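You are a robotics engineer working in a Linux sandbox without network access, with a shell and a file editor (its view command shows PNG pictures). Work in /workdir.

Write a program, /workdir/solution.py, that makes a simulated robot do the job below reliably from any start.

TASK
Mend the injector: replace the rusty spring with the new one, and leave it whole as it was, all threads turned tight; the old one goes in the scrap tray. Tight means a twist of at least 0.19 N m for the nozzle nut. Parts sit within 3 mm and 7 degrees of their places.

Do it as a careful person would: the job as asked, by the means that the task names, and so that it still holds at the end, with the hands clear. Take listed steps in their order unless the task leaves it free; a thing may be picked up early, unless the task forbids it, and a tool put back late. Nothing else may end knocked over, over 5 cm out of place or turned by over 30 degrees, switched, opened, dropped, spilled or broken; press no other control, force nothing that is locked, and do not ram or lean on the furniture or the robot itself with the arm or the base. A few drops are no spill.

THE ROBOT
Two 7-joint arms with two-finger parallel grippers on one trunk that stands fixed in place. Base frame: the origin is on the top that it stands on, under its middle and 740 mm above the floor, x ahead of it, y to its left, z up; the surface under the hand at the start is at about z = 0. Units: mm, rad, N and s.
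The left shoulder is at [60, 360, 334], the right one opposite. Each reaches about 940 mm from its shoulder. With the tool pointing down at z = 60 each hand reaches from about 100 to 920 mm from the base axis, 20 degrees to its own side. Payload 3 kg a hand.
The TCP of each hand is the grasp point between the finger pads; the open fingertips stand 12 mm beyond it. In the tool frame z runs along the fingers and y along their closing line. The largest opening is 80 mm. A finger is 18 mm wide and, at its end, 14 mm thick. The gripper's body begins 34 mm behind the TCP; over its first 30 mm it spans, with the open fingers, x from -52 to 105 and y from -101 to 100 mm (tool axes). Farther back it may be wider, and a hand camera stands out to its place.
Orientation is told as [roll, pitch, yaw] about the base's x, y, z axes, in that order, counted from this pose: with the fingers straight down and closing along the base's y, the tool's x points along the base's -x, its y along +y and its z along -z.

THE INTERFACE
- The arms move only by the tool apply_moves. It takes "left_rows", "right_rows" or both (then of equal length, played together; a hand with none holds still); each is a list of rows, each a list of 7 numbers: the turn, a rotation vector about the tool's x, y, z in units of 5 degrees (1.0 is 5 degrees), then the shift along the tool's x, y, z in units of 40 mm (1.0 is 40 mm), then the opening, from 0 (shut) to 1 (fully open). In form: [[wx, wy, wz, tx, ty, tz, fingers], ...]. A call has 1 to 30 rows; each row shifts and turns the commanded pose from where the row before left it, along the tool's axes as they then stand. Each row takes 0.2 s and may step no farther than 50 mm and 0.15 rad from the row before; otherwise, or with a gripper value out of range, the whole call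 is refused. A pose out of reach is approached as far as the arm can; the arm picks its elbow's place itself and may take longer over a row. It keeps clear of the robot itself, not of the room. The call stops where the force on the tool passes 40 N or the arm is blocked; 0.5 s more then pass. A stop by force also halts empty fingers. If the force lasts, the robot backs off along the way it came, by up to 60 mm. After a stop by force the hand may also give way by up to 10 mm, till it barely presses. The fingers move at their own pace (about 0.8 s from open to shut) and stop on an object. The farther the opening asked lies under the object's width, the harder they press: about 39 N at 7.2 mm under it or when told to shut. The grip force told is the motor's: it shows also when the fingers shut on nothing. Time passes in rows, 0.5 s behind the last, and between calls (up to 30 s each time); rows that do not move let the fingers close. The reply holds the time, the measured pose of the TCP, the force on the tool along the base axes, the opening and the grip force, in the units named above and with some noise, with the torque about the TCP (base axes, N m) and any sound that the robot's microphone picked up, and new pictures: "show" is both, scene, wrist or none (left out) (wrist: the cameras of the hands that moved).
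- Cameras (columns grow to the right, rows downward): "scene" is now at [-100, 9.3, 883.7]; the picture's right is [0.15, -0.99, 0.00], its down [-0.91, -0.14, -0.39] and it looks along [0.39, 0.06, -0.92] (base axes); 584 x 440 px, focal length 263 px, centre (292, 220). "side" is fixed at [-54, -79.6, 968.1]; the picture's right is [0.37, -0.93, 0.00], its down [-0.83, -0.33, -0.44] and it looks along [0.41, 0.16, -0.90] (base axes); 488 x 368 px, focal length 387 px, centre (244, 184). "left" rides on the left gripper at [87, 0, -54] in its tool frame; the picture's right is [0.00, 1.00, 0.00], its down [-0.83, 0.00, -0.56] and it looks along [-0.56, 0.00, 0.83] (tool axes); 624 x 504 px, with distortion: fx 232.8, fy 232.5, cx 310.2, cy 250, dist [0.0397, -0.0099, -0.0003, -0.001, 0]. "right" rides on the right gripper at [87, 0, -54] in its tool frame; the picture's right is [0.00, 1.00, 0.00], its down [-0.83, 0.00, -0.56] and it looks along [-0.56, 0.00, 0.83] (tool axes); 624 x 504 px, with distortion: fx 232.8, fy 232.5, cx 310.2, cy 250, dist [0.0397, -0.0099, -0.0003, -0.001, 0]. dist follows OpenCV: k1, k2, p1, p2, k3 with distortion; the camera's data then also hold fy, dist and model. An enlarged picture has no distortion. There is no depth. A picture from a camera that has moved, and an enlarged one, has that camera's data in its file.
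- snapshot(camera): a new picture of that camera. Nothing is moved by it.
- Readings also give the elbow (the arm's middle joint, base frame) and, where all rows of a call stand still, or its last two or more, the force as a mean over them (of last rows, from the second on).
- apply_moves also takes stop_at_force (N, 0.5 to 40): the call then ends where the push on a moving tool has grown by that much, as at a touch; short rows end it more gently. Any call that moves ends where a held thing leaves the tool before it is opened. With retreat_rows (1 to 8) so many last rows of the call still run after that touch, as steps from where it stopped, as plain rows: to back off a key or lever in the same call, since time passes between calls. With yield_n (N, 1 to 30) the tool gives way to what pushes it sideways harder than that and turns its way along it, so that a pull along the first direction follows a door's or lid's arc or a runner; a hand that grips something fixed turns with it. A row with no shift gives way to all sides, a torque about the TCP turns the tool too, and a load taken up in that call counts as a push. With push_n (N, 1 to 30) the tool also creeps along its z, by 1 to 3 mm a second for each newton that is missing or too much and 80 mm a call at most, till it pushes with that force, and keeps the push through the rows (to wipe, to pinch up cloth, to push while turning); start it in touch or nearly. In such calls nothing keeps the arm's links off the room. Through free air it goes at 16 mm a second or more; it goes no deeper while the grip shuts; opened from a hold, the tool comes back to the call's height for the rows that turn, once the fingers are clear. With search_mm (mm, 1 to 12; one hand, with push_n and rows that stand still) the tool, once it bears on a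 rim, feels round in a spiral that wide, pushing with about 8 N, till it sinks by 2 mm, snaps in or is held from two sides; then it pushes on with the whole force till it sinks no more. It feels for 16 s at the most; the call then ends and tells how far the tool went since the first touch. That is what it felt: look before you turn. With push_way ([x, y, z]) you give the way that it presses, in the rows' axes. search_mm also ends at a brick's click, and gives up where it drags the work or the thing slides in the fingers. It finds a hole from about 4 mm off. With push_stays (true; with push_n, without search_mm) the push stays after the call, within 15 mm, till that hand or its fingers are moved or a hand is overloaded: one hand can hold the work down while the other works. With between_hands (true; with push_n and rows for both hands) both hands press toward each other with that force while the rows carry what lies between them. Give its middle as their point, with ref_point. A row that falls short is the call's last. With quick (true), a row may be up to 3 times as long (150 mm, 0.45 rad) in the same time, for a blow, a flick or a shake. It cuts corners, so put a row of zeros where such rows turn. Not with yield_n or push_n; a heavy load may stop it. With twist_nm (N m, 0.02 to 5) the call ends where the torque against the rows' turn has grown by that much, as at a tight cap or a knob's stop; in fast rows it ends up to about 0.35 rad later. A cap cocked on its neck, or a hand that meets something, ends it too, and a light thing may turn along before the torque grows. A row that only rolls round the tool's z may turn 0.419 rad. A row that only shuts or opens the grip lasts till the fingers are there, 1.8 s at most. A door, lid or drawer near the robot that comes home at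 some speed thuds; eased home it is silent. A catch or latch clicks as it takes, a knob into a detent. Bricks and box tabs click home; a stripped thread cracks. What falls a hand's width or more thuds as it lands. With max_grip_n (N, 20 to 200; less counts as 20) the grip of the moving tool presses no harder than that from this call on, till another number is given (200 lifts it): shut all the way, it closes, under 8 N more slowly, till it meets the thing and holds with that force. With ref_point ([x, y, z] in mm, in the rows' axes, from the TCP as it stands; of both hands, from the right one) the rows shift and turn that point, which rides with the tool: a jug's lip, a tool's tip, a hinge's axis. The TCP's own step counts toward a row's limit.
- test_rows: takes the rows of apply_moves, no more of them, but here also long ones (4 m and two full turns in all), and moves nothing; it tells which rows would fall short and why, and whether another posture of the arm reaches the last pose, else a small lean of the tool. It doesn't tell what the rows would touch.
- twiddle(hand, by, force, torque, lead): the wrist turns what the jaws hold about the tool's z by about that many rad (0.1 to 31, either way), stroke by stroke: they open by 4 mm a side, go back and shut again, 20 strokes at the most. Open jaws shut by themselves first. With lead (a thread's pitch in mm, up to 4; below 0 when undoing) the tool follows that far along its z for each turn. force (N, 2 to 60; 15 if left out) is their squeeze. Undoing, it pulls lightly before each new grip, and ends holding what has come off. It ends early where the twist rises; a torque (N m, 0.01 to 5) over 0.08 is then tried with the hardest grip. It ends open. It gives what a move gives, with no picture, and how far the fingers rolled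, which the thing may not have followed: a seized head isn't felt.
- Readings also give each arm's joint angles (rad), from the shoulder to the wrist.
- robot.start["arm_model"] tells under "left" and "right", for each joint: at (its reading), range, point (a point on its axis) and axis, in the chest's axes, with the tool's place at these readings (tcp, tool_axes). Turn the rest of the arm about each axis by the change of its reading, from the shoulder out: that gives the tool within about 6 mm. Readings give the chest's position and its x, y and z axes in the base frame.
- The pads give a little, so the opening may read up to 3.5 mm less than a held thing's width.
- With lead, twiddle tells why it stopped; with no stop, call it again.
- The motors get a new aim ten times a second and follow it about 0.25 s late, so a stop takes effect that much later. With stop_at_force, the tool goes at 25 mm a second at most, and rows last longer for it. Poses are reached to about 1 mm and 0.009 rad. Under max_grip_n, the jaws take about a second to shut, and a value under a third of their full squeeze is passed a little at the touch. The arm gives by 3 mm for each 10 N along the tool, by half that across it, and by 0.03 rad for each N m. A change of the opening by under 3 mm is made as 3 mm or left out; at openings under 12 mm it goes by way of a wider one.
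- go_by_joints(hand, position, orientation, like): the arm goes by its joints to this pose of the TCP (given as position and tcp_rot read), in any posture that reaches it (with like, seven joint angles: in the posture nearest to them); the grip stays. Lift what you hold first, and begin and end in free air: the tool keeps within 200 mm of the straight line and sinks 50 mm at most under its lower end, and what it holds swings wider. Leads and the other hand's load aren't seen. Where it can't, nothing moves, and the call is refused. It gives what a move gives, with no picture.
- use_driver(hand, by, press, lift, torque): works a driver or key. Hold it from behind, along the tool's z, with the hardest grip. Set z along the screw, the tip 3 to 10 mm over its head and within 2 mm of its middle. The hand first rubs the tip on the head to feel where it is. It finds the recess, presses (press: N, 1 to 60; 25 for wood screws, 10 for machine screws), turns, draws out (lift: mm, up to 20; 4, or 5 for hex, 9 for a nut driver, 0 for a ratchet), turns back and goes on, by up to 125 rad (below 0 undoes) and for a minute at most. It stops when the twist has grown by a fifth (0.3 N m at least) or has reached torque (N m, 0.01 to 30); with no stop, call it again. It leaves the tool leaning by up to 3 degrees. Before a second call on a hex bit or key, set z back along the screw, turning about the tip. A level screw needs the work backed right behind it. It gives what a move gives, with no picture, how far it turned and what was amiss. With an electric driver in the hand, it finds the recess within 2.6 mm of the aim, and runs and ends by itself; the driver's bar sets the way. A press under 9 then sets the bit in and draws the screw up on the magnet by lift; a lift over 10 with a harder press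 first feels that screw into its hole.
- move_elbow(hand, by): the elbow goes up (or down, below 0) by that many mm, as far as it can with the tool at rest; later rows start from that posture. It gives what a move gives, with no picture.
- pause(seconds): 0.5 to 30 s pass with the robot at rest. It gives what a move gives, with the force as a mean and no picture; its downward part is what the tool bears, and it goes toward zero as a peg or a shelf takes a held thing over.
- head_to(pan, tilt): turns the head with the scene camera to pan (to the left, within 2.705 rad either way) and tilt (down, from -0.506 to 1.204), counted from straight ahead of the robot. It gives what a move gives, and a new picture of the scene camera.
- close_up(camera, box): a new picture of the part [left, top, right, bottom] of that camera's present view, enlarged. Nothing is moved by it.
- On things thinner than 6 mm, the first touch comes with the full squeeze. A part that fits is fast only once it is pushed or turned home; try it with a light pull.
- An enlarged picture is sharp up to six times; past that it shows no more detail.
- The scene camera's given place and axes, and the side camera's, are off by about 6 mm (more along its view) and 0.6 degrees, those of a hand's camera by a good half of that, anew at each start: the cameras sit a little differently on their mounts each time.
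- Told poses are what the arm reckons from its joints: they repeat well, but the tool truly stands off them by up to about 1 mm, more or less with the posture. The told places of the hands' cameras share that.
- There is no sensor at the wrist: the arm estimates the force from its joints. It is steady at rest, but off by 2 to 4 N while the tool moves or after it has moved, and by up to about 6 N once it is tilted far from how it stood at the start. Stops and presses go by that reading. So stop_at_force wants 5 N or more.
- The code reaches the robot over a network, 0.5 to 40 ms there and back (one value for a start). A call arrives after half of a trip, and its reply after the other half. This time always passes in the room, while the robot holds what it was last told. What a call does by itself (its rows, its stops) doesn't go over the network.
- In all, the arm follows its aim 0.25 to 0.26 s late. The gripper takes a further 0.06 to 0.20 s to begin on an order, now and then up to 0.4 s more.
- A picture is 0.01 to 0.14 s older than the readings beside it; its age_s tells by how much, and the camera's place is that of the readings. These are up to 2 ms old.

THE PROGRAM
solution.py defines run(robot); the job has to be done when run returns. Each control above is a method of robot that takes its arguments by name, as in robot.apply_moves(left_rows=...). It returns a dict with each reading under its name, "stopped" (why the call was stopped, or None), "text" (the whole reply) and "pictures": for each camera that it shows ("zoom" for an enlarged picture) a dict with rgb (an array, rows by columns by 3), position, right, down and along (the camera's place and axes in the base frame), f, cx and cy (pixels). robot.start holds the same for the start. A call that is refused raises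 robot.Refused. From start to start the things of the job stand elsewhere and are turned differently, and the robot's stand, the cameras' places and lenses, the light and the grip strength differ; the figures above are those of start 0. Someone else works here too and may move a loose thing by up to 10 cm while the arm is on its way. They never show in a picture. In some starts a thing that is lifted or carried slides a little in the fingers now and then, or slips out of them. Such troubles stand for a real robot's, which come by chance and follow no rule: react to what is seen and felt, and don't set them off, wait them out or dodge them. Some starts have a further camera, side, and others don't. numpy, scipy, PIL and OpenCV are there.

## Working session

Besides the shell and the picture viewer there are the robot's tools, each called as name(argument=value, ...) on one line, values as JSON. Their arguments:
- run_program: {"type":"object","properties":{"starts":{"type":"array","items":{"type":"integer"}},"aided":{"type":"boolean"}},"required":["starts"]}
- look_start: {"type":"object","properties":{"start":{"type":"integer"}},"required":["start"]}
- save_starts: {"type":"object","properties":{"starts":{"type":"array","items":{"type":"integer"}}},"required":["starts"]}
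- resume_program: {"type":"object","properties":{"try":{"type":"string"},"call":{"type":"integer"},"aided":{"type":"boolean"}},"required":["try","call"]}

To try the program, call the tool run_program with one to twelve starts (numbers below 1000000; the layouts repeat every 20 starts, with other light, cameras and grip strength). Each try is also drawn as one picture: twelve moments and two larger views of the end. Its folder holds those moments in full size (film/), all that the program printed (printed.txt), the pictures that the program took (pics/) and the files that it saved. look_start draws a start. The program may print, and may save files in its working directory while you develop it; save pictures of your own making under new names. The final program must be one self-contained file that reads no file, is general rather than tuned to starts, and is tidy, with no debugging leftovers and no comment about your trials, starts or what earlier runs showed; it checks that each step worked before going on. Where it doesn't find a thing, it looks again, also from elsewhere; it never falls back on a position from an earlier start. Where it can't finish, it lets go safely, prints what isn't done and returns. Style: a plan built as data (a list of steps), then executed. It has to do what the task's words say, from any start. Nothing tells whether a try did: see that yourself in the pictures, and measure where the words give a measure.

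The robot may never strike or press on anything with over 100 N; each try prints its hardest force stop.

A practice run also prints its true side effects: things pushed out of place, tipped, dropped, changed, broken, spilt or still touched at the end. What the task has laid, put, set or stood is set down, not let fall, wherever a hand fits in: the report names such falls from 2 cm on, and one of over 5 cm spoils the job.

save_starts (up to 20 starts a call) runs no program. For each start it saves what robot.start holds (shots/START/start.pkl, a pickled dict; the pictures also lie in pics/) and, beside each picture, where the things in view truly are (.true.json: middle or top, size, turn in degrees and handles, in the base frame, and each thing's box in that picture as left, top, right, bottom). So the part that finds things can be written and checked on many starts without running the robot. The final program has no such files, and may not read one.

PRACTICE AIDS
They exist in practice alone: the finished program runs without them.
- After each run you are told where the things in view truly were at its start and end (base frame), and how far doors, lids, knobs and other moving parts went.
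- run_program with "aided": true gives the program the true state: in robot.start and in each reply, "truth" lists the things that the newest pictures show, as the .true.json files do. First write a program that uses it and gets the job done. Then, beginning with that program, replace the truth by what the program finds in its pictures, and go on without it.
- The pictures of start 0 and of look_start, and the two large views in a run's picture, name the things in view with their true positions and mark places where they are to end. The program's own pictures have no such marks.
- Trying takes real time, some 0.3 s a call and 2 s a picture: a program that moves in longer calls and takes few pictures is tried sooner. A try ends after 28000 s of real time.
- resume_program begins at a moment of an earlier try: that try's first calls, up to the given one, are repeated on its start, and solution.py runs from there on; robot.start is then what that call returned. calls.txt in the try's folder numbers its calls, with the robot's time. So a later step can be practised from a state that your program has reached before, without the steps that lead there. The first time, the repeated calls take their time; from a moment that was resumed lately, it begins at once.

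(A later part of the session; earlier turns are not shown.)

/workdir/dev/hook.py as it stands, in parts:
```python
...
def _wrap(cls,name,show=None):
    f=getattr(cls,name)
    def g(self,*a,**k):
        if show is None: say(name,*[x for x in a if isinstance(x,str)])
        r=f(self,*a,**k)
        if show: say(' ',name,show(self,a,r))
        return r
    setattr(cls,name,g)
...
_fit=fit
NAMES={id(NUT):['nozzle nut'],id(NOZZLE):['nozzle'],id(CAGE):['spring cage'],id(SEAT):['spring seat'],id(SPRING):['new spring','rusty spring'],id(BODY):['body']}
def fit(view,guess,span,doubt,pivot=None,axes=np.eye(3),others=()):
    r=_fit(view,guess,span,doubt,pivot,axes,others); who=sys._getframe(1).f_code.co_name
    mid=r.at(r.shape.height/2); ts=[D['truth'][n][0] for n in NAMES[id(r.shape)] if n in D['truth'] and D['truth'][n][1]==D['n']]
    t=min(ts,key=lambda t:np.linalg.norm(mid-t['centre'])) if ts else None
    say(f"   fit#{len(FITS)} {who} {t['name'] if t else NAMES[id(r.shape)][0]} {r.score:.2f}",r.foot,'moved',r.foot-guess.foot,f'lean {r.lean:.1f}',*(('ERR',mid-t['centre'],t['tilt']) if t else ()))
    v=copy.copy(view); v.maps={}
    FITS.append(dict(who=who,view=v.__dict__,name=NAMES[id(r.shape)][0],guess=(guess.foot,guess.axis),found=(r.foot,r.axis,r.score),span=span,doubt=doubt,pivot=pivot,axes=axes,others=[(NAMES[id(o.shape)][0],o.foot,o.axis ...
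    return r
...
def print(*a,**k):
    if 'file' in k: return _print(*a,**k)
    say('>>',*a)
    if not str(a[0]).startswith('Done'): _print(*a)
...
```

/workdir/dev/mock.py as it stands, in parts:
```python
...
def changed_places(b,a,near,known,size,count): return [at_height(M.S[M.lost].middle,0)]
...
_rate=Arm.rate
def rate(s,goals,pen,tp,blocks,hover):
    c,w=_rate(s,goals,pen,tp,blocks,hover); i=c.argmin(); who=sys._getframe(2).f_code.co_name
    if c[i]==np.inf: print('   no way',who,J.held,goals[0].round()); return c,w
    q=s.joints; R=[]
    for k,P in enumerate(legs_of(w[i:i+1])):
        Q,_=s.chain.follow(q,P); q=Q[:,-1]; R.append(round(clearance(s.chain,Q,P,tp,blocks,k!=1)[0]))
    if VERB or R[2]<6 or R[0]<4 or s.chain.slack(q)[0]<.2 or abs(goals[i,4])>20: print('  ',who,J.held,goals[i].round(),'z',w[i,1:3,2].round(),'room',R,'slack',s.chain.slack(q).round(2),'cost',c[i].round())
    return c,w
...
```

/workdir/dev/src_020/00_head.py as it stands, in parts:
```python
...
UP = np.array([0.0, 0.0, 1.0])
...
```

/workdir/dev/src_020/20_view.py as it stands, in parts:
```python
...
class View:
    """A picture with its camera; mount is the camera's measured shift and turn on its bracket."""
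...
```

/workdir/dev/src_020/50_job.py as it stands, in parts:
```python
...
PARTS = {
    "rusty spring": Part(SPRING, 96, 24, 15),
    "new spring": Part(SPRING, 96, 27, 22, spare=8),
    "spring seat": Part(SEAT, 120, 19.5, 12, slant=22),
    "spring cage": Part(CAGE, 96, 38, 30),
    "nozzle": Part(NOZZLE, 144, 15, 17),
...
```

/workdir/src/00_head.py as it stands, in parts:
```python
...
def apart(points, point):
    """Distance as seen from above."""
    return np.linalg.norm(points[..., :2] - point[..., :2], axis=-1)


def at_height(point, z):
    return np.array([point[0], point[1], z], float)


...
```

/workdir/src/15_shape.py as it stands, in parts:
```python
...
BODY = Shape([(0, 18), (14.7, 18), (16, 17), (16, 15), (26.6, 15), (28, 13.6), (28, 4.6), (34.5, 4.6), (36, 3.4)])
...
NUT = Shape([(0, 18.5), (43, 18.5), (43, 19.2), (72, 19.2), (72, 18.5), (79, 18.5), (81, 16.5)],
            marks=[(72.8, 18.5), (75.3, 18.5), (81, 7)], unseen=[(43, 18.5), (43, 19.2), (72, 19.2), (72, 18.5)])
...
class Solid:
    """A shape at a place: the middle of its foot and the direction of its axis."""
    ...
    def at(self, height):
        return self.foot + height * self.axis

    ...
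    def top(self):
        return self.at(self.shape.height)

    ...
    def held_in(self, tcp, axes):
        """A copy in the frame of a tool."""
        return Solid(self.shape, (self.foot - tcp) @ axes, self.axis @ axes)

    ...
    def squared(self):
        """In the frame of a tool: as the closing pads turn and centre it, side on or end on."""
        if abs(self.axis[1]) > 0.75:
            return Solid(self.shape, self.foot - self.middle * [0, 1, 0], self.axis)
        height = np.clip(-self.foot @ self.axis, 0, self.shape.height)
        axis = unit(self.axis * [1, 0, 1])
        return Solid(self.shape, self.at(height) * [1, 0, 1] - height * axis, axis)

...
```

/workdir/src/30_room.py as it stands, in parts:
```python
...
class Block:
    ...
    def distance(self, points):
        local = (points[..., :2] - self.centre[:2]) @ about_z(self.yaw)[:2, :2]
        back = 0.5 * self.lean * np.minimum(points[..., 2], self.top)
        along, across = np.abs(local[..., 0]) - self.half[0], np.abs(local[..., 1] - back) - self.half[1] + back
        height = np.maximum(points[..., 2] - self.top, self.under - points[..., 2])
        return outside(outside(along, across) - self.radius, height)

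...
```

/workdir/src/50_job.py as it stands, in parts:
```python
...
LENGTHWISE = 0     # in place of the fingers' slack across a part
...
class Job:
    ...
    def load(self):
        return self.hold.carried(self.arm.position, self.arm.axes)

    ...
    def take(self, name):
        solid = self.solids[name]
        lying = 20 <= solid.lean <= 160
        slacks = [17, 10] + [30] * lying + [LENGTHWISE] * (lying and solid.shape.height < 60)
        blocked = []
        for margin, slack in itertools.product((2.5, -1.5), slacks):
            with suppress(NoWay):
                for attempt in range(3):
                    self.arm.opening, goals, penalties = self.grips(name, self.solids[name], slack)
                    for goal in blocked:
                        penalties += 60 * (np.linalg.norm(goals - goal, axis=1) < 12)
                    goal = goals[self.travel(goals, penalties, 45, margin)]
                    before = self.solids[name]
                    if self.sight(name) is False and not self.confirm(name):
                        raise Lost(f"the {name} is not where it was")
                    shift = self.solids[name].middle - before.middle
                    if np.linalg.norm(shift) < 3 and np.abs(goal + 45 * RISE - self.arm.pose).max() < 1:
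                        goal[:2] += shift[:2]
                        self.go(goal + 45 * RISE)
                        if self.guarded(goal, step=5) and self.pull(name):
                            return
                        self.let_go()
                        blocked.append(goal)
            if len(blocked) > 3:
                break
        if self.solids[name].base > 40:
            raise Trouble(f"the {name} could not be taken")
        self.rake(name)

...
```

```bash
cd /workdir && cat dev/mock.py dev/hook.py dev/lg.sh dev/lib.py dev/build.py; cat dev/layouts.json
```

```text
# kinematic mock: python3 dev/mock.py start [start...]
exec(open('/workdir/dev/lib.py').read())
import traceback,os
LAY=json.load(open('/workdir/dev/layouts.json'))
class Mock:
    class Refused(Exception): pass
    def __init__(s,n):
        s.start=pickle.load(open(f'/workdir/shots/{n}/start.pkl','rb')); s.T=LAY[str(n)]; s.r={k:v for k,v in s.start.items() if k!='pictures'}
        s.A={h:Arm(Fake(s.start),h) for h in('left','right')}; s.q={h:a.joints for h,a in s.A.items()}; s.cmd={h:(a.position,a.axes) for h,a in s.A.items()}
        c=np.array(s.T['injector'][:2]); s.S={k:Solid(p.shape,at_height(c,p.home)) for k,p in PARTS.items()}; s.S['new spring']=Solid(SPRING,at_height(s.T['new spring'],0)); s.S['body']=Solid(BODY,at_height(c,68))
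        s.held=None; s.carry=0; s.rng=np.random.default_rng(n+int(os.environ.get('SEED',0))*100); s.drop=s.rng.integers(1,12) if os.environ.get('SEED') else -1; s.gap=80; s.t=0; s.n=0; s.h='right'; s.qs=[]
    def go(s,h,p,R):
        ch=s.A[h].chain; q=s.q[h][None]
        for _ in range(4):
            pts,ax,tcp,tool=ch.frames(q); m=np.hstack([(p-tcp)/300,turn_of(R@tool.swapaxes(1,2))]); J=np.concatenate([np.cross(ax,tcp[:,None]-pts)/300,ax],2)
            q=q+(J@np.linalg.solve(J.swapaxes(1,2)@J+1e-5*np.eye(6),m[...,None]))[...,0]
        if ch.slack(q)[0]<0: print('   !! joint end',q)
        s.q[h]=q[0]; s.cmd[h]=(p,R); s.qs.append(q[0])
        if s.held: s.S[s.held]=Solid(s.hold.shape,p+R@s.hold.foot,R@s.hold.axis)
    def reply(s,h,stopped=None):
        p,R=s.cmd[h]; s.n+=1; s.h=h
        s.r=dict(s.r,**{h+'_position':p,h+'_tcp_rot':Rotation.from_matrix(R@FINGERS_DOWN).as_euler('xyz'),h+'_joint angles':s.q[h],h+'_finger_gap':s.gap,'stopped':stopped,'text':'','time':s.t}); return s.r
    def fingers(s,h,g):
        p,R=s.cmd[h]
        if s.gap==0 and g<5: return
        if g<5 and not s.held:
            k=min(PARTS,key=lambda k:np.linalg.norm(s.S[k].at(PARTS[k].grip if s.S[k].lean<30 else s.S[k].shape.height/2)-p)); o=s.S[k]
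            if np.linalg.norm(o.middle-p)>40: s.gap=0; return
            s.held=k; s.carry+=1; s.run=0; s.hold=Solid(o.shape,(o.foot-p)@R,o.axis@R); s.gap=PARTS[k].width
        elif g>5: s.held=None; s.gap=g
    def apply_moves(s,left_rows=None,right_rows=None,**k):
        h='left' if left_rows else 'right'
        for r in np.array(left_rows or right_rows):
            p,R=s.cmd[h]; w=np.radians(r[:3]*5); assert np.linalg.norm(w)<.15 and np.linalg.norm(r[3:6])*40<50,r
            s.go(h,p+R@r[3:6]*40,R@turn(w)); s.fingers(h,r[6]*80); s.t+=.2
            if s.held and s.carry==s.drop and np.hypot(*(R@r[3:6])[:2])>.2:
                while 1:
                    at=at_height(p,0)+[*s.rng.normal(0,70,2),0]; sh=s.S[s.held].shape; L=s.rng.choice(sh.rests[1:3] if sh is SPRING else [x for x in sh.rests if x]); o=[x for x in sh.resting(at) if abs(x.lean-L)<1]; o=o[s.rng.integers(len(o))]
                    if min(b.distance(o.hull()).min() for b in J.blocks())>1: break
                print(f'   DROP {s.held} lean {o.lean:.0f} bearing {bearing_of(o.axis):.0f} at {at.round()} room {min(b.distance(o.hull()).min() for b in J.blocks()):.0f}'); s.S[s.held]=o; s.lost=s.held; s.held=None; s.gap=0; s.drop=-1; return s.reply(h,'left the tool')
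        s.t+=.5; return s.reply(h)
    def go_by_joints(s,hand,position,orientation,like):
        s.q[hand]=np.array(like); s.cmd[hand]=(np.array(position),Rotation.from_euler('xyz',orientation).as_matrix()@FINGERS_DOWN); return s.reply(hand)
    def twiddle(s,hand,by,lead,**k):
        nut=s.S['nozzle nut']; z=np.clip(nut.foot[2]-2.5*lead,85,91.3); p,R=s.cmd[hand]; p=p+(z-nut.foot[2])*UP; nut.foot=at_height(nut.foot,z); s.t+=70
        for i in range(10): R=R@turn(np.sign(by)*.2618*UP); s.go(hand,p,R)
        s.gap=57
        if z>91.2 and by<0: s.fingers(hand,0); return s.reply(hand,'come off')
        return s.reply(hand,'torque asked for' if z<85.1 else None)
    def move_elbow(s,hand,by):
        ch=s.A[hand].chain; p,R=s.cmd[hand]; s.t+=2; s.elb=getattr(s,'elb',0)+1
        for _ in range(150):
            q=s.q[hand]; pts,ax,tcp,tool=ch.frames(q[None]); J_=np.concatenate([np.cross(ax,tcp[:,None]-pts)/300,ax],2)[0]; n=np.linalg.svd(J_.T)[2][-1]
            c=max((q+.03*n,q-.03*n),key=lambda x:ch.frames(x[None])[0][0,3,2])
            if ch.slack(c)<.03 or ch.frames(c[None])[0][0,3,2]<pts[0,3,2]+.02: break
            s.q[hand]=c; s.go(hand,p,R)
        return s.reply(hand)
    def pause(s,seconds): return s.reply(s.h)
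    def pic(s,h):
        a=s.A[h]; p,R=s.cmd[h]; r,d,al=a.camera_axes@R.T; s.n+=1
        return dict(a.lens,position=p+R@a.camera_place,right=r,down=d,along=al,rgb=np.zeros((504,624,3),np.uint8))
    def snapshot(s,camera): return dict(pictures={camera:s.pic(camera)})
    def close_up(s,camera,box): return dict(pictures=dict(zoom=s.pic(camera)))
def fit(view,guess,span,doubt,pivot=None,axes=None,others=()):
    o=min((o for o in M.S.values() if o.shape is guess.shape),key=lambda o:np.linalg.norm(o.foot-guess.foot))
    return Solid(o.shape,o.foot.copy(),o.axis.copy(),.8) if np.linalg.norm(o.foot-guess.foot)<max(span)+6 else Solid(o.shape,guess.foot,guess.axis,.1)
def search(views,pattern,places,steps):
    T=M.T
    if pattern is LEAFLET_PATTERN: l=T['leaflet']; return np.array([*(np.array(l[:2])-96.5*about_z(l[2])[:2,1]),l[2]]),.8
    if pattern is SPRING_PATTERN: return at_height(M.S['new spring'].foot,0),.9
    return np.array(T['scrap tray' if pattern is TRAY_PATTERN else 'injector'],float),.8
def bare_spots(views,centre,reach,room):
    P=area(centre,reach,10); T=M.T; l=T['leaflet']; c=np.array(T['injector'][:2]); sg=1 if T['injector'][2]<0 else -1
    B=[Block(np.array(l),10,(210,97),yaw=l[2]),Block(np.array(T['scrap tray']),10,(75,60),yaw=T['scrap tray'][2]),Block(c,10,(40,100)),Block(np.array(T['new spring']),10,radius=25),Block(c+sg*np.array([95,140]),10,radius=35),Block(np.array([60,360]),10,radius=120),Block(np.array([60,-360]),10,radius=120),Block(np.array([-40,0]),10,radius=110)]
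    return P[np.min([b.distance(P) for b in B],0)>room]
def changed_places(b,a,near,known,size,count): return [at_height(M.S[M.lost].middle,0)]
def recognise(views,shape,place): o=M.S[M.lost]; return Solid(o.shape,o.foot,o.axis,.8)
_rate=Arm.rate
def rate(s,goals,pen,tp,blocks,hover):
    c,w=_rate(s,goals,pen,tp,blocks,hover); i=c.argmin(); who=sys._getframe(2).f_code.co_name
    if c[i]==np.inf: print('   no way',who,J.held,goals[0].round()); return c,w
    q=s.joints; R=[]
    for k,P in enumerate(legs_of(w[i:i+1])):
        Q,_=s.chain.follow(q,P); q=Q[:,-1]; R.append(round(clearance(s.chain,Q,P,tp,blocks,k!=1)[0]))
    if VERB or R[2]<6 or R[0]<4 or s.chain.slack(q)[0]<.2 or abs(goals[i,4])>20: print('  ',who,J.held,goals[i].round(),'z',w[i,1:3,2].round(),'room',R,'slack',s.chain.slack(q).round(2),'cost',c[i].round())
    return c,w
Arm.rate=rate
_i=Job.__init__
def init(s,r):
    global J; _i(s,r); J=s
Job.__init__=init
VERB=os.environ.get('V'); _print=print
def print(*a):
    if VERB or not str(a[0]).startswith('Done'): _print(*[str(x)[:260] for x in a])
if __name__=='__main__':
  for n in sys.argv[1:]:
    M=Mock(int(n)); PL=[]; t0=time.time(); _print('start',n)
    try: run(M)
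    except Exception: _print(traceback.format_exc()[-900:])
    _print('   sim',round(M.t),'calls',M.n,'elbow',getattr(M,'elb',0),'cpu',round(time.time()-t0),'q3,q5 max',np.abs(np.array(M.qs)[:,[2,4]]).max(0))
# ---- practice-only instrumentation
import pickle,time,sys,copy,traceback
np.set_printoptions(suppress=True,linewidth=220,precision=1)
LOGF=open('log.txt','w'); FITS=[]; D=dict(truth={},n=0,t=0,job=None,pic=0)
def say(*a): print(f"[{D['n']} {D['t']:.0f}s]",*a,file=LOGF,flush=True)
class Spy:
    def __init__(s,r): s.r=r; s.start=r.start; s.Refused=r.Refused; s.note(r.start)
    def note(s,r):
        for t in r.get('truth') or []:
            if 'centre' in t: D['truth'][t['name']]=(t,D['n'])
    def __getattr__(s,k):
        f=getattr(s.r,k)
        def g(**kw):
            r=f(**kw); D['n']+=1; D['t']=r.get('time',D['t']); s.note(r)
            known=('time','left_','right_','chest','head pan')
            extra=[l for l in r['text'].split('\n') if not l.startswith(known) and 'joints allow' not in l] if k not in('close_up','snapshot') else []
            j=D['job']; h=j.arm.hand if j and j.arm else 'right'
            if extra or r.get('stopped') or 'stop_at_force' in kw or 'max_grip_n' in kw or k in('twiddle','move_elbow'):
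                say(' ',k,{a:b for a,b in kw.items() if 'rows' not in a and a not in('position','like','orientation')},r.get(h+'_position'),'F',r.get(h+'_ft_force'),'M',r.get(h+'_moment'),'gap',r.get(h+'_finger_gap'),extra,*([(np.array(r[h+'_joint angles'])*57.3).round()] if k in('twiddle','move_elbow') else []))
            return r
        return g
def _wrap(cls,name,show=None):
    f=getattr(cls,name)
    def g(self,*a,**k):
        if show is None: say(name,*[x for x in a if isinstance(x,str)])
        r=f(self,*a,**k)
        if show: say(' ',name,show(self,a,r))
        return r
    setattr(cls,name,g)
for _n in('take','stand_at','seek','let_go','unscrew','tighten','scrap','lay_down','inspect'): _wrap(Job,_n)
_wrap(Job,'calibrate',lambda s,a,r:(len(a[0]),s.arm.mount[:3],np.degrees(s.arm.mount[3:]),r))
_wrap(Job,'settled',lambda s,a,r:r)
_wrap(Job,'sight_held',lambda s,a,r:(s.hold.foot,(s.hold.axis*57.3)[:2],bool(r)))
def _rated(s,a,r):
    c,w=r; i=c.argmin()
    if c[i]==np.inf: return 'NO WAY',a[0][0],len(a[0]),s.joints*57.3
    q=s.joints; R=[]
    for k,P in enumerate(legs_of(w[i:i+1])):
        Q,_=s.chain.follow(q,P); q=Q[:,-1]; R.append(round(clearance(s.chain,Q,P,a[2],a[3],k!=1)[0]))
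    return f"{a[0][i]} z {w[i,1:3,2].round()} room {R} slack {s.chain.slack(q)[0]:.2f} cost {c[i]:.0f} q {(q[0]*57.3).round()}"
_wrap(Arm,'rate',_rated)
_search=search
def search(*a):
    r=_search(*a); say('  search',a[1][0][0],r[0],round(r[1],2)); return r
_fit=fit
NAMES={id(NUT):['nozzle nut'],id(NOZZLE):['nozzle'],id(CAGE):['spring cage'],id(SEAT):['spring seat'],id(SPRING):['new spring','rusty spring'],id(BODY):['body']}
def fit(view,guess,span,doubt,pivot=None,axes=np.eye(3),others=()):
    r=_fit(view,guess,span,doubt,pivot,axes,others); who=sys._getframe(1).f_code.co_name
    mid=r.at(r.shape.height/2); ts=[D['truth'][n][0] for n in NAMES[id(r.shape)] if n in D['truth'] and D['truth'][n][1]==D['n']]
    t=min(ts,key=lambda t:np.linalg.norm(mid-t['centre'])) if ts else None
    say(f"   fit#{len(FITS)} {who} {t['name'] if t else NAMES[id(r.shape)][0]} {r.score:.2f}",r.foot,'moved',r.foot-guess.foot,f'lean {r.lean:.1f}',*(('ERR',mid-t['centre'],t['tilt']) if t else ()))
    v=copy.copy(view); v.maps={}
    FITS.append(dict(who=who,view=v.__dict__,name=NAMES[id(r.shape)][0],guess=(guess.foot,guess.axis),found=(r.foot,r.axis,r.score),span=span,doubt=doubt,pivot=pivot,axes=axes,others=[(NAMES[id(o.shape)][0],o.foot,o.axis) for o in others],truth=t))
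    return r
_run=run; _init=Job.__init__
def _i(self,robot): _init(self,robot); D['job']=self
Job.__init__=_i
_print=print
def print(*a,**k):
    if 'file' in k: return _print(*a,**k)
    say('>>',*a)
    if not str(a[0]).startswith('Done'): _print(*a)
def run(robot):
    t0=time.time(); c0=time.process_time()
    try: _run(Spy(robot))
    except Exception: say(traceback.format_exc()); _print('CRASH',traceback.format_exc()[-300:])
    finally:
        done={}
        for f in FITS:
            p=f['view']['picture']
            if id(p) not in done: done[id(p)]=dict(p,rgb=cv2.imencode('.jpg',p['rgb'],[cv2.IMWRITE_JPEG_QUALITY,97,cv2.IMWRITE_JPEG_SAMPLING_FACTOR,cv2.IMWRITE_JPEG_SAMPLING_FACTOR_444])[1])
            f['view']['picture']=done[id(p)]; f['view']['rgb']=None
        pickle.dump(FITS,open('fits.pkl','wb')); _print('real',round(time.time()-t0),'cpu',round(time.process_time()-c0))
#!/bin/bash
# usage: lg.sh run_start from to
awk -v a=$2 -v b=$3 '{n=substr($1,2)+0; if(n>=a && n<=b) print}' /workdir/runs/$1/log.txt | sed -E "s/ M \[[^]]*\]//; s/apply_moves //; s/; the commanded pose[^']*'/'/; s/\(right hand\): //; s/the force on the tool changed by as much as was asked/FORCE/; s/'stop_at_force'/'sf'/; s/\{'max_grip_n': 40\}/grip/; s/array//g; s/ +/ /g; s/\['right hand out of reach, approached as far as the arm can: row 1'\]//; s/\[\]$//; s/^\[([0-9]+) [0-9]+s\]/\1/" | cut -c1-${4:-200}
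import sys,pickle,glob,time,json; sys.path.insert(0,"/workdir/dev")
for f in sorted(glob.glob('/workdir/src/*.py')): exec(compile(open(f).read(),f,'exec'))
from PIL import Image,ImageDraw
np.set_printoptions(suppress=True,linewidth=200,precision=2)
def overlay(v,solids,others=(),col=(0,255,0),im=None):
    im=v.rgb.copy() if im is None else im
    for s in solids:
        P,T=s.outline(v,others,1.2)
        for u in v.project(P): im[int(round(u[1])):int(round(u[1]))+2,int(round(u[0])):int(round(u[0]))+2]=col
    return im
def sheet(ims,cols=4,w=468,out='/tmp/m.png',labels=None):
    h=int(w*ims[0].shape[0]/ims[0].shape[1]); W=Image.new('RGB',(w*cols,h*((len(ims)+cols-1)//cols)))
    for i,m in enumerate(ims):
        m=Image.fromarray(m).resize((w,h),Image.LANCZOS)
        if labels: ImageDraw.Draw(m).text((3,3),str(labels[i]),fill=(255,0,255))
        W.paste(m,(w*(i%cols),h*(i//cols)))
    W.save(out)
class Fake:
    def __init__(s,start): s.start=start
def surveys():
    for f in sorted(glob.glob('/workdir/runs/01[345]_*/survey.pkl'),key=lambda f:int(f.split('start')[1].split('/')[0])):
        yield int(f.split('start')[1].split('/')[0]),pickle.load(open(f,'rb'))
def dec(d):
    v=View.__new__(View); v.__dict__.update(d); v.maps={}; v.rgb=cv2.imdecode(d['picture']['rgb'],1); return v
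SH={'nozzle nut':NUT,'nozzle':NOZZLE,'spring cage':CAGE,'spring seat':SEAT,'new spring':SPRING,'rusty spring':SPRING,'body':BODY}
import sys,glob
src=''.join(open(f).read() for f in sorted(glob.glob('/workdir/src/*.py')))
for f in sys.argv[1:]: src+='\n\n'+open(f).read()
open('/workdir/solution.py','w').write(src); compile(src,'solution.py','exec'); print('built',len(src.split('\n')),'lines')
{"0": {"injector": [255.0, 80.0, -90.0], "new spring": [203.0, 97.0, -98.0], "scrap tray": [311.0, -98.0, 152.0], "leaflet": [555.0, 79.0, -86.0]}, "1": {"injector": [305.0, 30.0, -90.0], "new spring": [219.0, 96.0, -113.0], "scrap tray": [214.0, -103.0, -9.0], "leaflet": [562.0, 99.0, -97.0]}, "2": {"injector": [595.0, -130.0, 90.0], "new spring": [766.0, -77.0, 95.0], "scrap tray": [521.0, 12.0, 55.0], "leaflet": [309.0, -225.0, 93.0]}, "3": {"injector": [595.0, -130.0, 90.0], "new spring": [551.0, -229.0, 8.0], "scrap tray": [661.0, 150.0, 121.0], "leaflet": [334.0, -104.0, 75.0]}, "4": {"injector": [595.0, -130.0, 90.0], "new spring": [644.0, -13.0, -103.0], "scrap tray": [793.0, -12.0, -36.0], "leaflet": [395.0, -164.0, 75.0]}, "5": {"injector": [305.0, 130.0, -90.0], "new spring": [346.0, 55.0, -109.0], "scrap tray": [303.0, -90.0, 133.0], "leaflet": [601.0, 149.0, -90.0]}, "6": {"injector": [305.0, 30.0, -90.0], "new spring": [336.0, -70.0, -74.0], "scrap tray": [155.0, -59.0, -124.0], "leaflet": [519.0, -20.0, -97.0]}, "7": {"injector": [595.0, -130.0, 90.0], "new spring": [617.0, 44.0, -22.0], "scrap tray": [727.0, -188.0, 95.0], "leaflet": [336.0, -184.0, 83.0]}, "8": {"injector": [595.0, -130.0, 90.0], "new spring": [735.0, -49.0, -85.0], "scrap tray": [521.0, 104.0, 127.0], "leaflet": [307.0, -163.0, 83.0]}, "9": {"injector": [695.0, -230.0, 90.0], "new spring": [651.0,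 -204.0, -119.0], "scrap tray": [662.0, -12.0, -2.0], "leaflet": [458.0, -315.0, 89.0]}, "10": {"injector": [305.0, 130.0, -90.0], "new spring": [261.0, 40.0, 51.0], "scrap tray": [273.0, -106.0, -72.0], "leaflet": [558.0, 157.0, -101.0]}, "11": {"injector": [595.0, -130.0, 90.0], "new spring": [719.0, -77.0, -63.0], "scrap tray": [703.0, -199.0, 100.0], "leaflet": [329.0, -98.0, 95.0]}, "12": {"injector": [205.0, 230.0, -90.0], "new spring": [157.0, 228.0, 114.0], "scrap tray": [197, 41, -174], "leaflet": [493.0, 278.0, -95.0]}, "13": {"injector": [595.0, -130.0, 90.0], "new spring": [517.0, -97.0, 137.0], "scrap tray": [606.0, 63.0, 104.0], "leaflet": [346.0, -140.0, 84.0]}, "14": {"injector": [595.0, -130.0, 90.0], "new spring": [706.0, -159.0, -75.0], "scrap tray": [492.0, 128.0, 53.0], "leaflet": [347.0, -190.0, 88.0]}, "15": {"injector": [305.0, 30.0, -90.0], "new spring": [291.0, -100.0, -122.0], "scrap tray": [189, 40, 98], "leaflet": [567.0, -26.0, -95.0]}, "16": {"injector": [305.0, 30.0, -90.0], "new spring": [380.0, -10.0, -70.0], "scrap tray": null, "leaflet": [548.0, 110.0, -89.0]}, "17": {"injector": [595.0, -130.0, 90.0], "new spring": [550.0, -194.0, 9.0], "scrap tray": null, "leaflet": null}, "18": {"injector": [595.0, -130.0, 90.0], "new spring": [537.0, -152.0, -139.0], "scrap tray": [557.0, 132.0, 115.0], "leaflet": null}, "19": {"injector": [595.0, -130.0, 90.0], "new spring": [712.0, -77.0, -60.0], "scrap tray": [523.0, 56.0, 56.0], "leaflet": [316.0, -162.0, 94.0]}}
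```

```bash
cd /workdir && python3 - <<'EOF'
import re,json
L=json.load(open('dev/layouts.json'))
import glob
for n in ('16','17','18'):
    print(n,L[n])
    for f in glob.glob(f'shots/{n}/pics/*.true.json')+glob.glob(f'shots/{n}/*.true.json'):
        d=json.load(open(f)); print(f,[t['name'] for t in (d if isinstance(d,list) else d.get('things',[]))])
EOF
grep -h "search" runs/020_start18/log.txt | head -12; ls runs | tr '\n' ' '
```

```text
16 {'injector': [305.0, 30.0, -90.0], 'new spring': [380.0, -10.0, -70.0], 'scrap tray': None, 'leaflet': [548.0, 110.0, -89.0]}
shots/16/pics/000_side.true.json ['new spring', 'nozzle', 'nozzle nut', 'scrap tray', 'cleaner spray can', 'carton', 'lapping tin', 'leaflet', 'carton', 'carton', 'grease tin', 'carton', 'carton', 'test fluid tin', 'carton']
shots/16/pics/000_scene.true.json ['new spring', 'nozzle', 'nozzle nut', 'scrap tray', 'cleaner spray can', 'carton', 'lapping tin', 'leaflet', 'carton', 'carton', 'grease tin', 'carton', 'carton', 'test fluid tin', 'carton']
shots/16/pics/000_right.true.json ['new spring', 'nozzle', 'nozzle nut', 'scrap tray', 'cleaner spray can', 'carton', 'lapping tin', 'leaflet', 'carton', 'carton', 'grease tin', 'carton', 'carton', 'test fluid tin', 'carton']
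shots/16/pics/000_left.true.json ['new spring', 'nozzle', 'nozzle nut', 'scrap tray', 'cleaner spray can', 'carton', 'lapping tin', 'leaflet', 'carton', 'carton', 'grease tin', 'carton', 'carton', 'test fluid tin', 'carton']
17 {'injector': [595.0, -130.0, 90.0], 'new spring': [550.0, -194.0, 9.0], 'scrap tray': None, 'leaflet': None}
shots/17/pics/000_side.true.json ['new spring', 'nozzle', 'nozzle nut', 'scrap tray', 'carton']
shots/17/pics/000_scene.true.json ['new spring', 'nozzle', 'nozzle nut', 'scrap tray', 'carton']
shots/17/pics/000_right.true.json ['new spring', 'nozzle', 'nozzle nut', 'scrap tray', 'carton']
shots/17/pics/000_left.true.json ['new spring', 'nozzle', 'nozzle nut', 'scrap tray', 'carton']
18 {'injector': [595.0, -130.0, 90.0], 'new spring': [537.0, -152.0, -139.0], 'scrap tray': [557.0, 132.0, 115.0], 'leaflet': None}
shots/18/pics/000_side.true.json ['new spring', 'nozzle', 'nozzle nut', 'scrap tray', 'scrap tray']
shots/18/pics/000_scene.true.json ['new spring', 'nozzle', 'nozzle nut', 'scrap tray', 'scrap tray']
shots/18/pics/000_right.true.json ['new spring', 'nozzle', 'nozzle nut', 'scrap tray', 'scrap tray']
shots/18/pics/000_left.true.json ['new spring', 'nozzle', 'nozzle nut', 'scrap tray', 'scrap tray']
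[0 0s]   search red [ 588.6 -123.6    0. ] 0.67
[7 12s]   search red [ 595.4 -125.6   89.2] 0.71
[14 22s]   search pale [ 419.7 -138.    90.9] 0.72
[20 34s]   search red [ 595.5 -129.7   90. ] 0.73
[20 34s]   search yellow [558.  128.3 114.6] 0.66
[20 34s]   search blue [ 537.9 -151.6    0. ] 0.58
[47 226s]   search pale [ 419.8 -136.    91.5] 0.68
[47 226s]   search yellow [558.  130.3 114. ] 0.65
[129 415s]   search yellow [554.  133.8 115.2] 0.46
[208 601s]   search pale [ 419.6 -137.5   90.9] 0.71
[208 601s]   search yellow [558.  129.8 113.4] 0.63
002_start0 003_start0 004_start0 005_start0 006_start0 007_start0 008_start0 009_start2 010_start2 011_start0 012_start2 013_start0 013_start12 013_start4 013_start9 014_start1 014_start10 014_start11 014_start12 014_start13 014_start14 014_start2 014_start3 014_start5 014_start6 014_start7 014_start8 015_start0 015_start12 015_start2 015_start9 016_start12 016_start2 016_start9 017_start1 017_start2 017_start5 017_start8 018_start8 019_start0 019_start10 019_start11 019_start15 019_start3 019_start4 019_start6 019_start7 020_start0 020_start1 020_start12 020_start13 020_start18 020_start4 020_start5 020_start9 
```

```bash
cd /workdir && python3 - <<'EOF'
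import json,glob
for n in range(20):
    seen={}
    for f in glob.glob(f'shots/{n}/pics/*.true.json'):
        d=json.load(open(f)); d=d if isinstance(d,list) else d.get('things',[])
        for t in d:
            c=t.get('centre') or t.get('top') or t.get('middle')
            seen[(t['name'],tuple(round(x) for x in c))]=t
    print(n,[(k[0][:8],k[1]) for k in seen if k[0] not in('nozzle','nozzle nut','new spring','injector')])
d=json.load(open('shots/18/pics/000_side.true.json')); print([t for t in (d if isinstance(d,list) else d['things']) if 'tray' in t['name']])
EOF
```

```text
0 [('scrap tr', (311, -98, 4)), ('leaflet', (555, 79, 133)), ('carton', (521, 456, 28)), ('carton', (532, -281, 23)), ('grease t', (640, -268, 30)), ('cleaner ', (623, 555, 100)), ('lapping ', (628, 467, 23)), ('scrap tr', (311, -98, 14)), ('carton', (525, 559, 23)), ('carton', (525, -390, 20))]
1 [('scrap tr', (214, -103, 4)), ('leaflet', (562, 99, 133)), ('grease t', (690, -317, 30)), ('carton', (571, 406, 28)), ('carton', (582, -331, 23)), ('cleaner ', (673, 505, 100)), ('lapping ', (678, 417, 23)), ('carton', (575, -440, 20)), ('carton', (575, 510, 23))]
2 [('scrap tr', (521, 12, 4)), ('scrap tr', (521, 12, 14)), ('leaflet', (309, -225, 133)), ('carton', (318, 231, 23))]
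3 [('scrap tr', (661, 150, 4)), ('scrap tr', (661, 150, 14)), ('leaflet', (334, -104, 133))]
4 [('scrap tr', (793, -12, 4)), ('leaflet', (395, -164, 133)), ('scrap tr', (793, -12, 14))]
5 [('scrap tr', (303, -90, 4)), ('carton', (571, 506, 28)), ('leaflet', (601, 149, 133)), ('carton', (582, -231, 23)), ('cleaner ', (673, 605, 100)), ('grease t', (690, -217, 30)), ('carton', (575, 610, 23)), ('lapping ', (678, 517, 23)), ('scrap tr', (303, -90, 14)), ('carton', (575, -340, 20))]
6 [('scrap tr', (155, -59, 4)), ('carton', (582, -331, 23)), ('grease t', (690, -317, 30)), ('carton', (575, -440, 20)), ('cleaner ', (673, 505, 100)), ('carton', (571, 406, 28)), ('paraffin', (586, -542, 48)), ('lapping ', (678, 417, 23)), ('leaflet', (519, -20, 133))]
7 [('scrap tr', (727, -188, 4)), ('leaflet', (336, -184, 133))]
8 [('scrap tr', (521, 104, 4)), ('leaflet', (307, -163, 133)), ('scrap tr', (521, 104, 14)), ('carton', (329, -506, 28))]
9 [('scrap tr', (662, -12, 4)), ('leaflet', (458, -315, 133)), ('carton', (429, -606, 28)), ('carton', (418, 131, 23)), ('grease t', (310, 117, 30)), ('lapping ', (322, -617, 23)), ('cleaner ', (327, -705, 100))]
10 [('scrap tr', (273, -106, 4)), ('leaflet', (558, 157, 133)), ('carton', (571, 506, 28)), ('cleaner ', (673, 605, 100)), ('carton', (575, 609, 23)), ('lapping ', (678, 517, 23))]
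11 [('scrap tr', (703, -199, 4)), ('carton', (329, -506, 28)), ('leaflet', (329, -98, 133))]
12 [('scrap tr', (197, 41, 4)), ('leaflet', (493, 278, 133)), ('grease t', (590, -117, 30)), ('cleaner ', (573, 705, 100)), ('carton', (471, 606, 28)), ('carton', (482, -131, 23)), ('carton', (475, 710, 23)), ('lapping ', (578, 617, 23))]
13 [('scrap tr', (606, 63, 4)), ('scrap tr', (606, 63, 14)), ('leaflet', (346, -140, 133))]
14 [('scrap tr', (492, 128, 4)), ('leaflet', (347, -190, 133)), ('scrap tr', (492, 128, 14))]
15 [('scrap tr', (189, 40, 4)), ('leaflet', (567, -26, 133)), ('carton', (571, 406, 28)), ('cleaner ', (673, 505, 100)), ('lapping ', (678, 417, 23)), ('carton', (582, -331, 23)), ('carton', (575, 510, 23)), ('grease t', (690, -317, 30))]
16 [('scrap tr', (191, -50, 4)), ('cleaner ', (673, 505, 100)), ('carton', (571, 406, 28)), ('lapping ', (678, 417, 23)), ('leaflet', (548, 110, 133)), ('carton', (582, -331, 23)), ('carton', (575, 510, 23)), ('grease t', (690, -317, 30)), ('carton', (575, -440, 20)), ('carton', (845, 467, 65)), ('test flu', (681, 604, 48)), ('carton', (582, 608, 23))]
17 [('scrap tr', (751, 47, 4)), ('carton', (329, -506, 28))]
18 [('scrap tr', (557, 132, 4)), ('scrap tr', (557, 132, 14))]
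19 [('scrap tr', (523, 56, 4)), ('scrap tr', (523, 56, 14)), ('leaflet', (316, -162, 133))]
[{'name': 'scrap tray', 'top': [557.0, 132.0, 4.0], 'size': [120.0, 90.0], 'yaw': 115.0}, {'name': 'scrap tray', 'centre': [557.0, 132.0, 14.0], 'size': [130.0, 100.0, 28.0], 'yaw': 115.0, 'tilt': 0, 'foot_top_z': [0.0, 28.0], 'box': [281, 79, 359, 158]}]
```

```bash
cd /workdir && python3 - <<'EOF'
import json,glob
L=json.load(open('dev/layouts.json'))
for n in (16,17):
    d=json.load(open(f'shots/{n}/pics/000_side.true.json')); t=[t for t in (d if isinstance(d,list) else d['things']) if 'tray' in t['name']][0]
    L[str(n)]['scrap tray']=[*(t.get('top') or t['centre'])[:2],t['yaw']]
L['18']['leaflet']=[323,-139.5,91]; L['17']['leaflet']=[330,-150,85]
json.dump(L,open('dev/layouts.json','w'))
s=open('dev/mock.py').read()
s=s.replace("s.S['body']=Solid(BODY,at_height(c,68))","s.S['body']=Solid(BODY,at_height(c,68)); s.S['nozzle nut']=Solid(NUT,at_height(c,85)); s.lost=[]")
s=s.replace("'stopped':stopped,'text':''","'stopped':stopped,'text':stopped or ''")
s=s.replace("k=min(PARTS,key=lambda k:np.linalg.norm(s.S[k].at(PARTS[k].grip if s.S[k].lean<30 else s.S[k].shape.height/2)-p)); o=s.S[k]",
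 "cand=[k for k in PARTS if np.linalg.norm(s.S[k].middle-p)<45]\n            if not cand: s.gap=0; return\n            k=max(cand,key=lambda k:(PARTS[k].width if s.S[k].lean<30 and s.S[k].foot[2]<p[2]-5<s.S[k].top[2]+5 and apart(s.S[k].foot,p)<12 else 0,-np.linalg.norm(s.S[k].middle-p))); o=s.S[k]")
s=s.replace("            if np.linalg.norm(o.middle-p)>40: s.gap=0; return\n","")
s=s.replace("s.hold=Solid(o.shape,(o.foot-p)@R,o.axis@R);","s.hold=o.held_in(p,R).squared();")
s=s.replace("elif g>5: s.held=None; s.gap=g","elif g>5:\n            if s.held:\n                o=s.S[s.held]\n                if o.lean<3: o.axis=UP.copy()\n                if o.base<40 and abs(o.base)>6: print('   !! let fall',s.held,o.base)\n            s.held=None; s.gap=g")
s=s.replace("s.lost=s.held;","s.lost.append(s.held);")
s=s.replace("def fit(view,guess,span","def fit(views,guess,span")
s=s.replace("return P[np.min([b.distance(P) for b in B],0)>room]","d=np.min([b.distance(P) for b in B],0); return P[d>room],d[d>room]")
s=s.replace("def changed_places(b,a,near,known,size,count): return [at_height(M.S[M.lost].middle,0)]","def changed_places(b,a,near,known,size,count): return [at_height(M.S[k].middle,0) for k in M.lost[::-1]]")
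s=s.replace("def recognise(views,shape,place): o=M.S[M.lost]; return Solid(o.shape,o.foot,o.axis,.8)",
"""def recognise(views,shape,place,others):
    k=min(PARTS,key=lambda k:apart(M.S[k].middle,place)); o=M.S[k]; M.blue=k=='new spring'; return Solid(shape,o.foot,o.axis,.8 if o.shape is shape else .2)
View.colour=lambda s,n,b: np.full((504,624,2),float(M.blue),np.float32)""")
s=s.replace("def rate(s,goals,pen,tp,blocks,hover):\n    c,w=_rate(s,goals,pen,tp,blocks,hover)","def rate(s,goals,pen,tp,blocks,hover,margin):\n    c,w=_rate(s,goals,pen,tp,blocks,hover,margin)")
s=s.replace("startswith('Done')","startswith('Step:')")
open('dev/mock.py','w').write(s)

h=open('dev/hook.py').read()
h=h.replace("for _n in('take','stand_at','seek','let_go','unscrew','tighten','scrap','lay_down','inspect'): _wrap(Job,_n)","for _n in('take','fit_on','set_down','seek','let_go','unscrew','take_stock','rake','confirm'): _wrap(Job,_n)")
h=h.replace("_wrap(Job,'settled',lambda s,a,r:r)\n","_wrap(Job,'inspect',lambda s,a,r:(a[0],a[1],r.middle,round(r.lean),round(r.score,2)))\n")
h=h.replace("(s.hold.foot,(s.hold.axis*57.3)[:2],bool(r))","(s.hold.foot,s.hold.axis*57.3)")
h=h.replace("def fit(view,guess,span,doubt,pivot=None,axes=np.eye(3),others=()):\n    r=_fit(view,","def fit(views,guess,span,doubt,pivot=None,axes=np.eye(3),others=()):\n    view=views[-1]; r=_fit(views,")
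h=h.replace("    v=copy.copy(view); v.maps={}\n","    vs=[dict(v.__dict__,maps={},rgb=None) for v in views]\n")
h=h.replace("view=v.__dict__,","views=vs,")
h=h.replace("others=[(NAMES[id(o.shape)][0],o.foot,o.axis) for o in others]","others=[(NAMES[id(o.shape)][0],o.foot,o.axis) if isinstance(o,Solid) else ('block',o.__dict__) for o in others]")
h=h.replace("""            p=f['view']['picture']
            if id(p) not in done: done[id(p)]=dict(p,rgb=cv2.imencode('.jpg',p['rgb'],[cv2.IMWRITE_JPEG_QUALITY,97,cv2.IMWRITE_JPEG_SAMPLING_FACTOR,cv2.IMWRITE_JPEG_SAMPLING_FACTOR_444])[1])
            f['view']['picture']=done[id(p)]; f['view']['rgb']=None""","""          for v in f['views']:
            p=v['picture']; KEEP.append(p)
            if id(p) not in done: done[id(p)]=dict(p,rgb=cv2.imencode('.jpg',p['rgb'],[cv2.IMWRITE_JPEG_QUALITY,97,cv2.IMWRITE_JPEG_SAMPLING_FACTOR,cv2.IMWRITE_JPEG_SAMPLING_FACTOR_444])[1])
            v['picture']=done[id(p)]""").replace("        done={}\n","        done={}; KEEP=[]\n")
h=h.replace("startswith('Done')","startswith('Step:')")
h=h.replace("'gap',r.get(h+'_finger_gap'),","'gap',r.get(h+'_finger_gap'),r.get(h+'_grasp_force'),")
h=h.replace("who=sys._getframe(1).f_code.co_name","who=sys._getframe(1).f_code.co_name; who='recognise' if who=='<listcomp>' else who")
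open('dev/hook.py','w').write(h)
EOF
V=1 python3 dev/mock.py 0 2>&1 | cut -c1-170
```

```text
start 0
Step: find the injector, the new spring and the tray.
   hover_over None [255.  80. 350.  -9.   0.] z [355. 350.] room [250, 54, 54] slack [0.78] cost 5.0
   hover_over None [255.  80. 350. 111.   0.] z [350. 350.] room [54, 55, 62] slack [0.78] cost 5.0
   hover_over None [255.  80. 350. 231.   0.] z [350. 350.] room [62, 62, 69] slack [0.76] cost 9.0
   hover_over None [255.  80. 205. 231.   0.] z [350. 205.] room [69, 69, 70] slack [0.6] cost 10.0
   hover_over None [255.  80. 205. 111.   0.] z [205. 205.] room [70, 70, 70] slack [0.6] cost 5.0
   hover_over None [255.  80. 205.  -9.   0.] z [205. 205.] room [70, 70, 70] slack [0.6] cost 9.0
Step: unscrew the nozzle nut and set it aside.
   turn_nut None [255.  80. 154.  36.   0.] z [205. 205.] room [70, 30, 70] slack [0.57] cost 6.0
   set_down nozzle nut [375. 110.  66. 176.   0.] z [267. 267.] room [65, 29, 47] slack [0.89] cost 28.0
Step: set the nozzle aside.
Traceback (most recent call last):
  File "/workdir/dev/mock.py", line 106, in <module>
    try: run(M)
         ~~~^^^
  File "/workdir/src/50_job.py", line 709, in run
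    execute(job, step)
    ~~~~~~~^^^^^^^^^^^
  File "/workdir/src/50_job.py", line 691, in execute
    step.action(job, *step.arguments)
    ~~~~~~~~~~~^^^^^^^^^^^^^^^^^^^^^^
  File "/workdir/src/50_job.py", line 583, in remove
    self.take(name)
    ~~~~~~~~~^^^^^^
  File "/workdir/src/50_job.py", line 356, in take
    slacks = [17, 10] + [30] * lying + [LENGTHWISE] * (lying and solid.shape.height < 60)
                        ~~~~~^~~~~~~
TypeError: can't multiply sequence by non-int of type 'numpy.bool'

   sim 194 calls 41 elbow 0 cpu 8 q3,q5 max [0.43 0.11]
```

```bash
cd /workdir && python3 - <<'EOF'
s=open('src/50_job.py').read()
s=s.replace("""        lying = 20 <= solid.lean <= 160
        slacks = [17, 10] + [30] * lying + [LENGTHWISE] * (lying and solid.shape.height < 60)
        blocked = []
""","""        slacks, blocked = [17, 10], []
        if 20 <= solid.lean <= 160:
            slacks += [30, LENGTHWISE] if solid.shape.height < 60 else [30]
""")
open('src/50_job.py','w').write(s)
EOF
V=1 python3 dev/mock.py 0 2>&1 | cut -c1-170 | tail -n +12
```

```text
Step: set the nozzle aside.
   take None [255.  80. 172. 171.   0.] z [217. 217.] room [83, 36, 69] slack [0.58] cost 11.0
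   set_down nozzle [235. 260.  28. 149.   0.] z [196. 196.] room [71, 29, 49] slack [0.97] cost 26.0
Step: set the spring cage aside.
   take None [255.  80. 123. 149.   0.] z [198. 198.] room [63, 63, 34] slack [0.57] cost 12.0
   set_down spring cage [295. 330.  27. 146.   0.] z [195. 195.] room [71, 29, 36] slack [0.74] cost 30.0
Step: rest the spring seat on the nut.
   take None [255.  80. 148. 111.   0.] z [ 72. 192.] room [38, 28, 71] slack [0.57] cost 9.0
   fit_on spring seat [375. 110. 102. 131.   0.] z [172. 172.] room [72, 29, 47] slack [0.87] cost 8.0
Step: put the rusty spring in the scrap tray.
   take None [255.  80. 114. 126.   0.] z [159. 159.] room [88, 34, 25] slack [0.57] cost 6.0
   scrap rusty spring [311. -97.  23.  76.  10.] z [140. 133.] room [74, 28, 24] slack [0.34] cost 25.0
Step: fit the new spring.
   take None [203.  97.  37. 178.  16.] z [138. 138.] room [41, 35, 16] slack [0.64] cost 54.0
   fit_on new spring [255.  80. 133. 171.  16.] z [189. 189.] room [18, 32, 19] slack [0.57] cost 30.0
Step: fit the spring seat.
   take None [375. 110. 102. 169.   0.] z [178. 147.] room [67, 51, 69] slack [0.88] cost 4.0
   fit_on spring seat [255.  80. 148. 156.   0.] z [171. 171.] room [87, 29, 73] slack [0.57] cost 8.0
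Step: fit the spring cage.
   take None [295. 330.  27. 154.   0.] z [192. 192.] room [71, 36, 35] slack [0.74] cost 11.0
   fit_on spring cage [255.  80. 123. 141.   0.] z [195. 195.] room [36, 29, 19] slack [0.57] cost 24.0
Step: fit the nozzle.
   take None [235. 260.  28. 134.   0.] z [198. 198.] room [70, 63, 62] slack [0.97] cost 11.0
   fit_on nozzle [255.  80. 172. 126.   0.] z [196. 196.] room [63, 29, 71] slack [0.58] cost 15.0
Step: set the nozzle nut on its thread.
   take None [375. 110.  63. 139.   0.] z [217. 217.] room [69, 35, 34] slack [0.89] cost 11.0
   fit_on nozzle nut [255.  80. 154. 126.   0.] z [264. 264.] room [53, 29, 14] slack [0.57] cost 32.0
Step: screw the nozzle nut tight.
   turn_nut None [255.  80. 160. 186.   0.] z [210. 210.] room [69, 36, 70] slack [0.58] cost 6.0
Step: take the hand clear.
The injector is mended.
   sim 615 calls 186 elbow 0 cpu 139 q3,q5 max [0.43 0.91]
```

```bash
cd /workdir && export OMP_NUM_THREADS=1 OPENBLAS_NUM_THREADS=1; (python3 dev/mock.py 12 4 > /tmp/a.txt 2>&1 &  python3 dev/mock.py 9 18 > /tmp/b.txt 2>&1; wait); cut -c1-170 /tmp/a.txt /tmp/b.txt
```

```text
start 12
   take None [157. 228.  27. 178.   0.] z [97. 97.] room [40, 8, 4] slack [0.99] cost 97.0
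The injector is mended.
   sim 618 calls 187 elbow 1 cpu 169 q3,q5 max [0.74 0.62]
start 4
The injector is mended.
   sim 612 calls 186 elbow 0 cpu 99 q3,q5 max [0.56 0.38]
start 9
   take None [ 651. -204.   35.  165.    0.] z [138. 138.] room [52, 64, 3] slack [0.98] cost 99.0
The injector is mended.
   sim 617 calls 187 elbow 1 cpu 113 q3,q5 max [0.72 0.6 ]
start 18
The injector is mended.
   sim 613 calls 186 elbow 0 cpu 112 q3,q5 max [0.4  0.28]
```

```bash
cd /workdir && python3 dev/build.py dev/hook.py && export OMP_NUM_THREADS=1 OPENBLAS_NUM_THREADS=1 && (nohup nice -n 19 bash -c 'for k in 1 2 3; do SEED=$k python3 dev/mock.py 0 2 9 12 5 13; done' > /tmp/seeds.txt 2>&1 &)
```

```text
built 1696 lines
```

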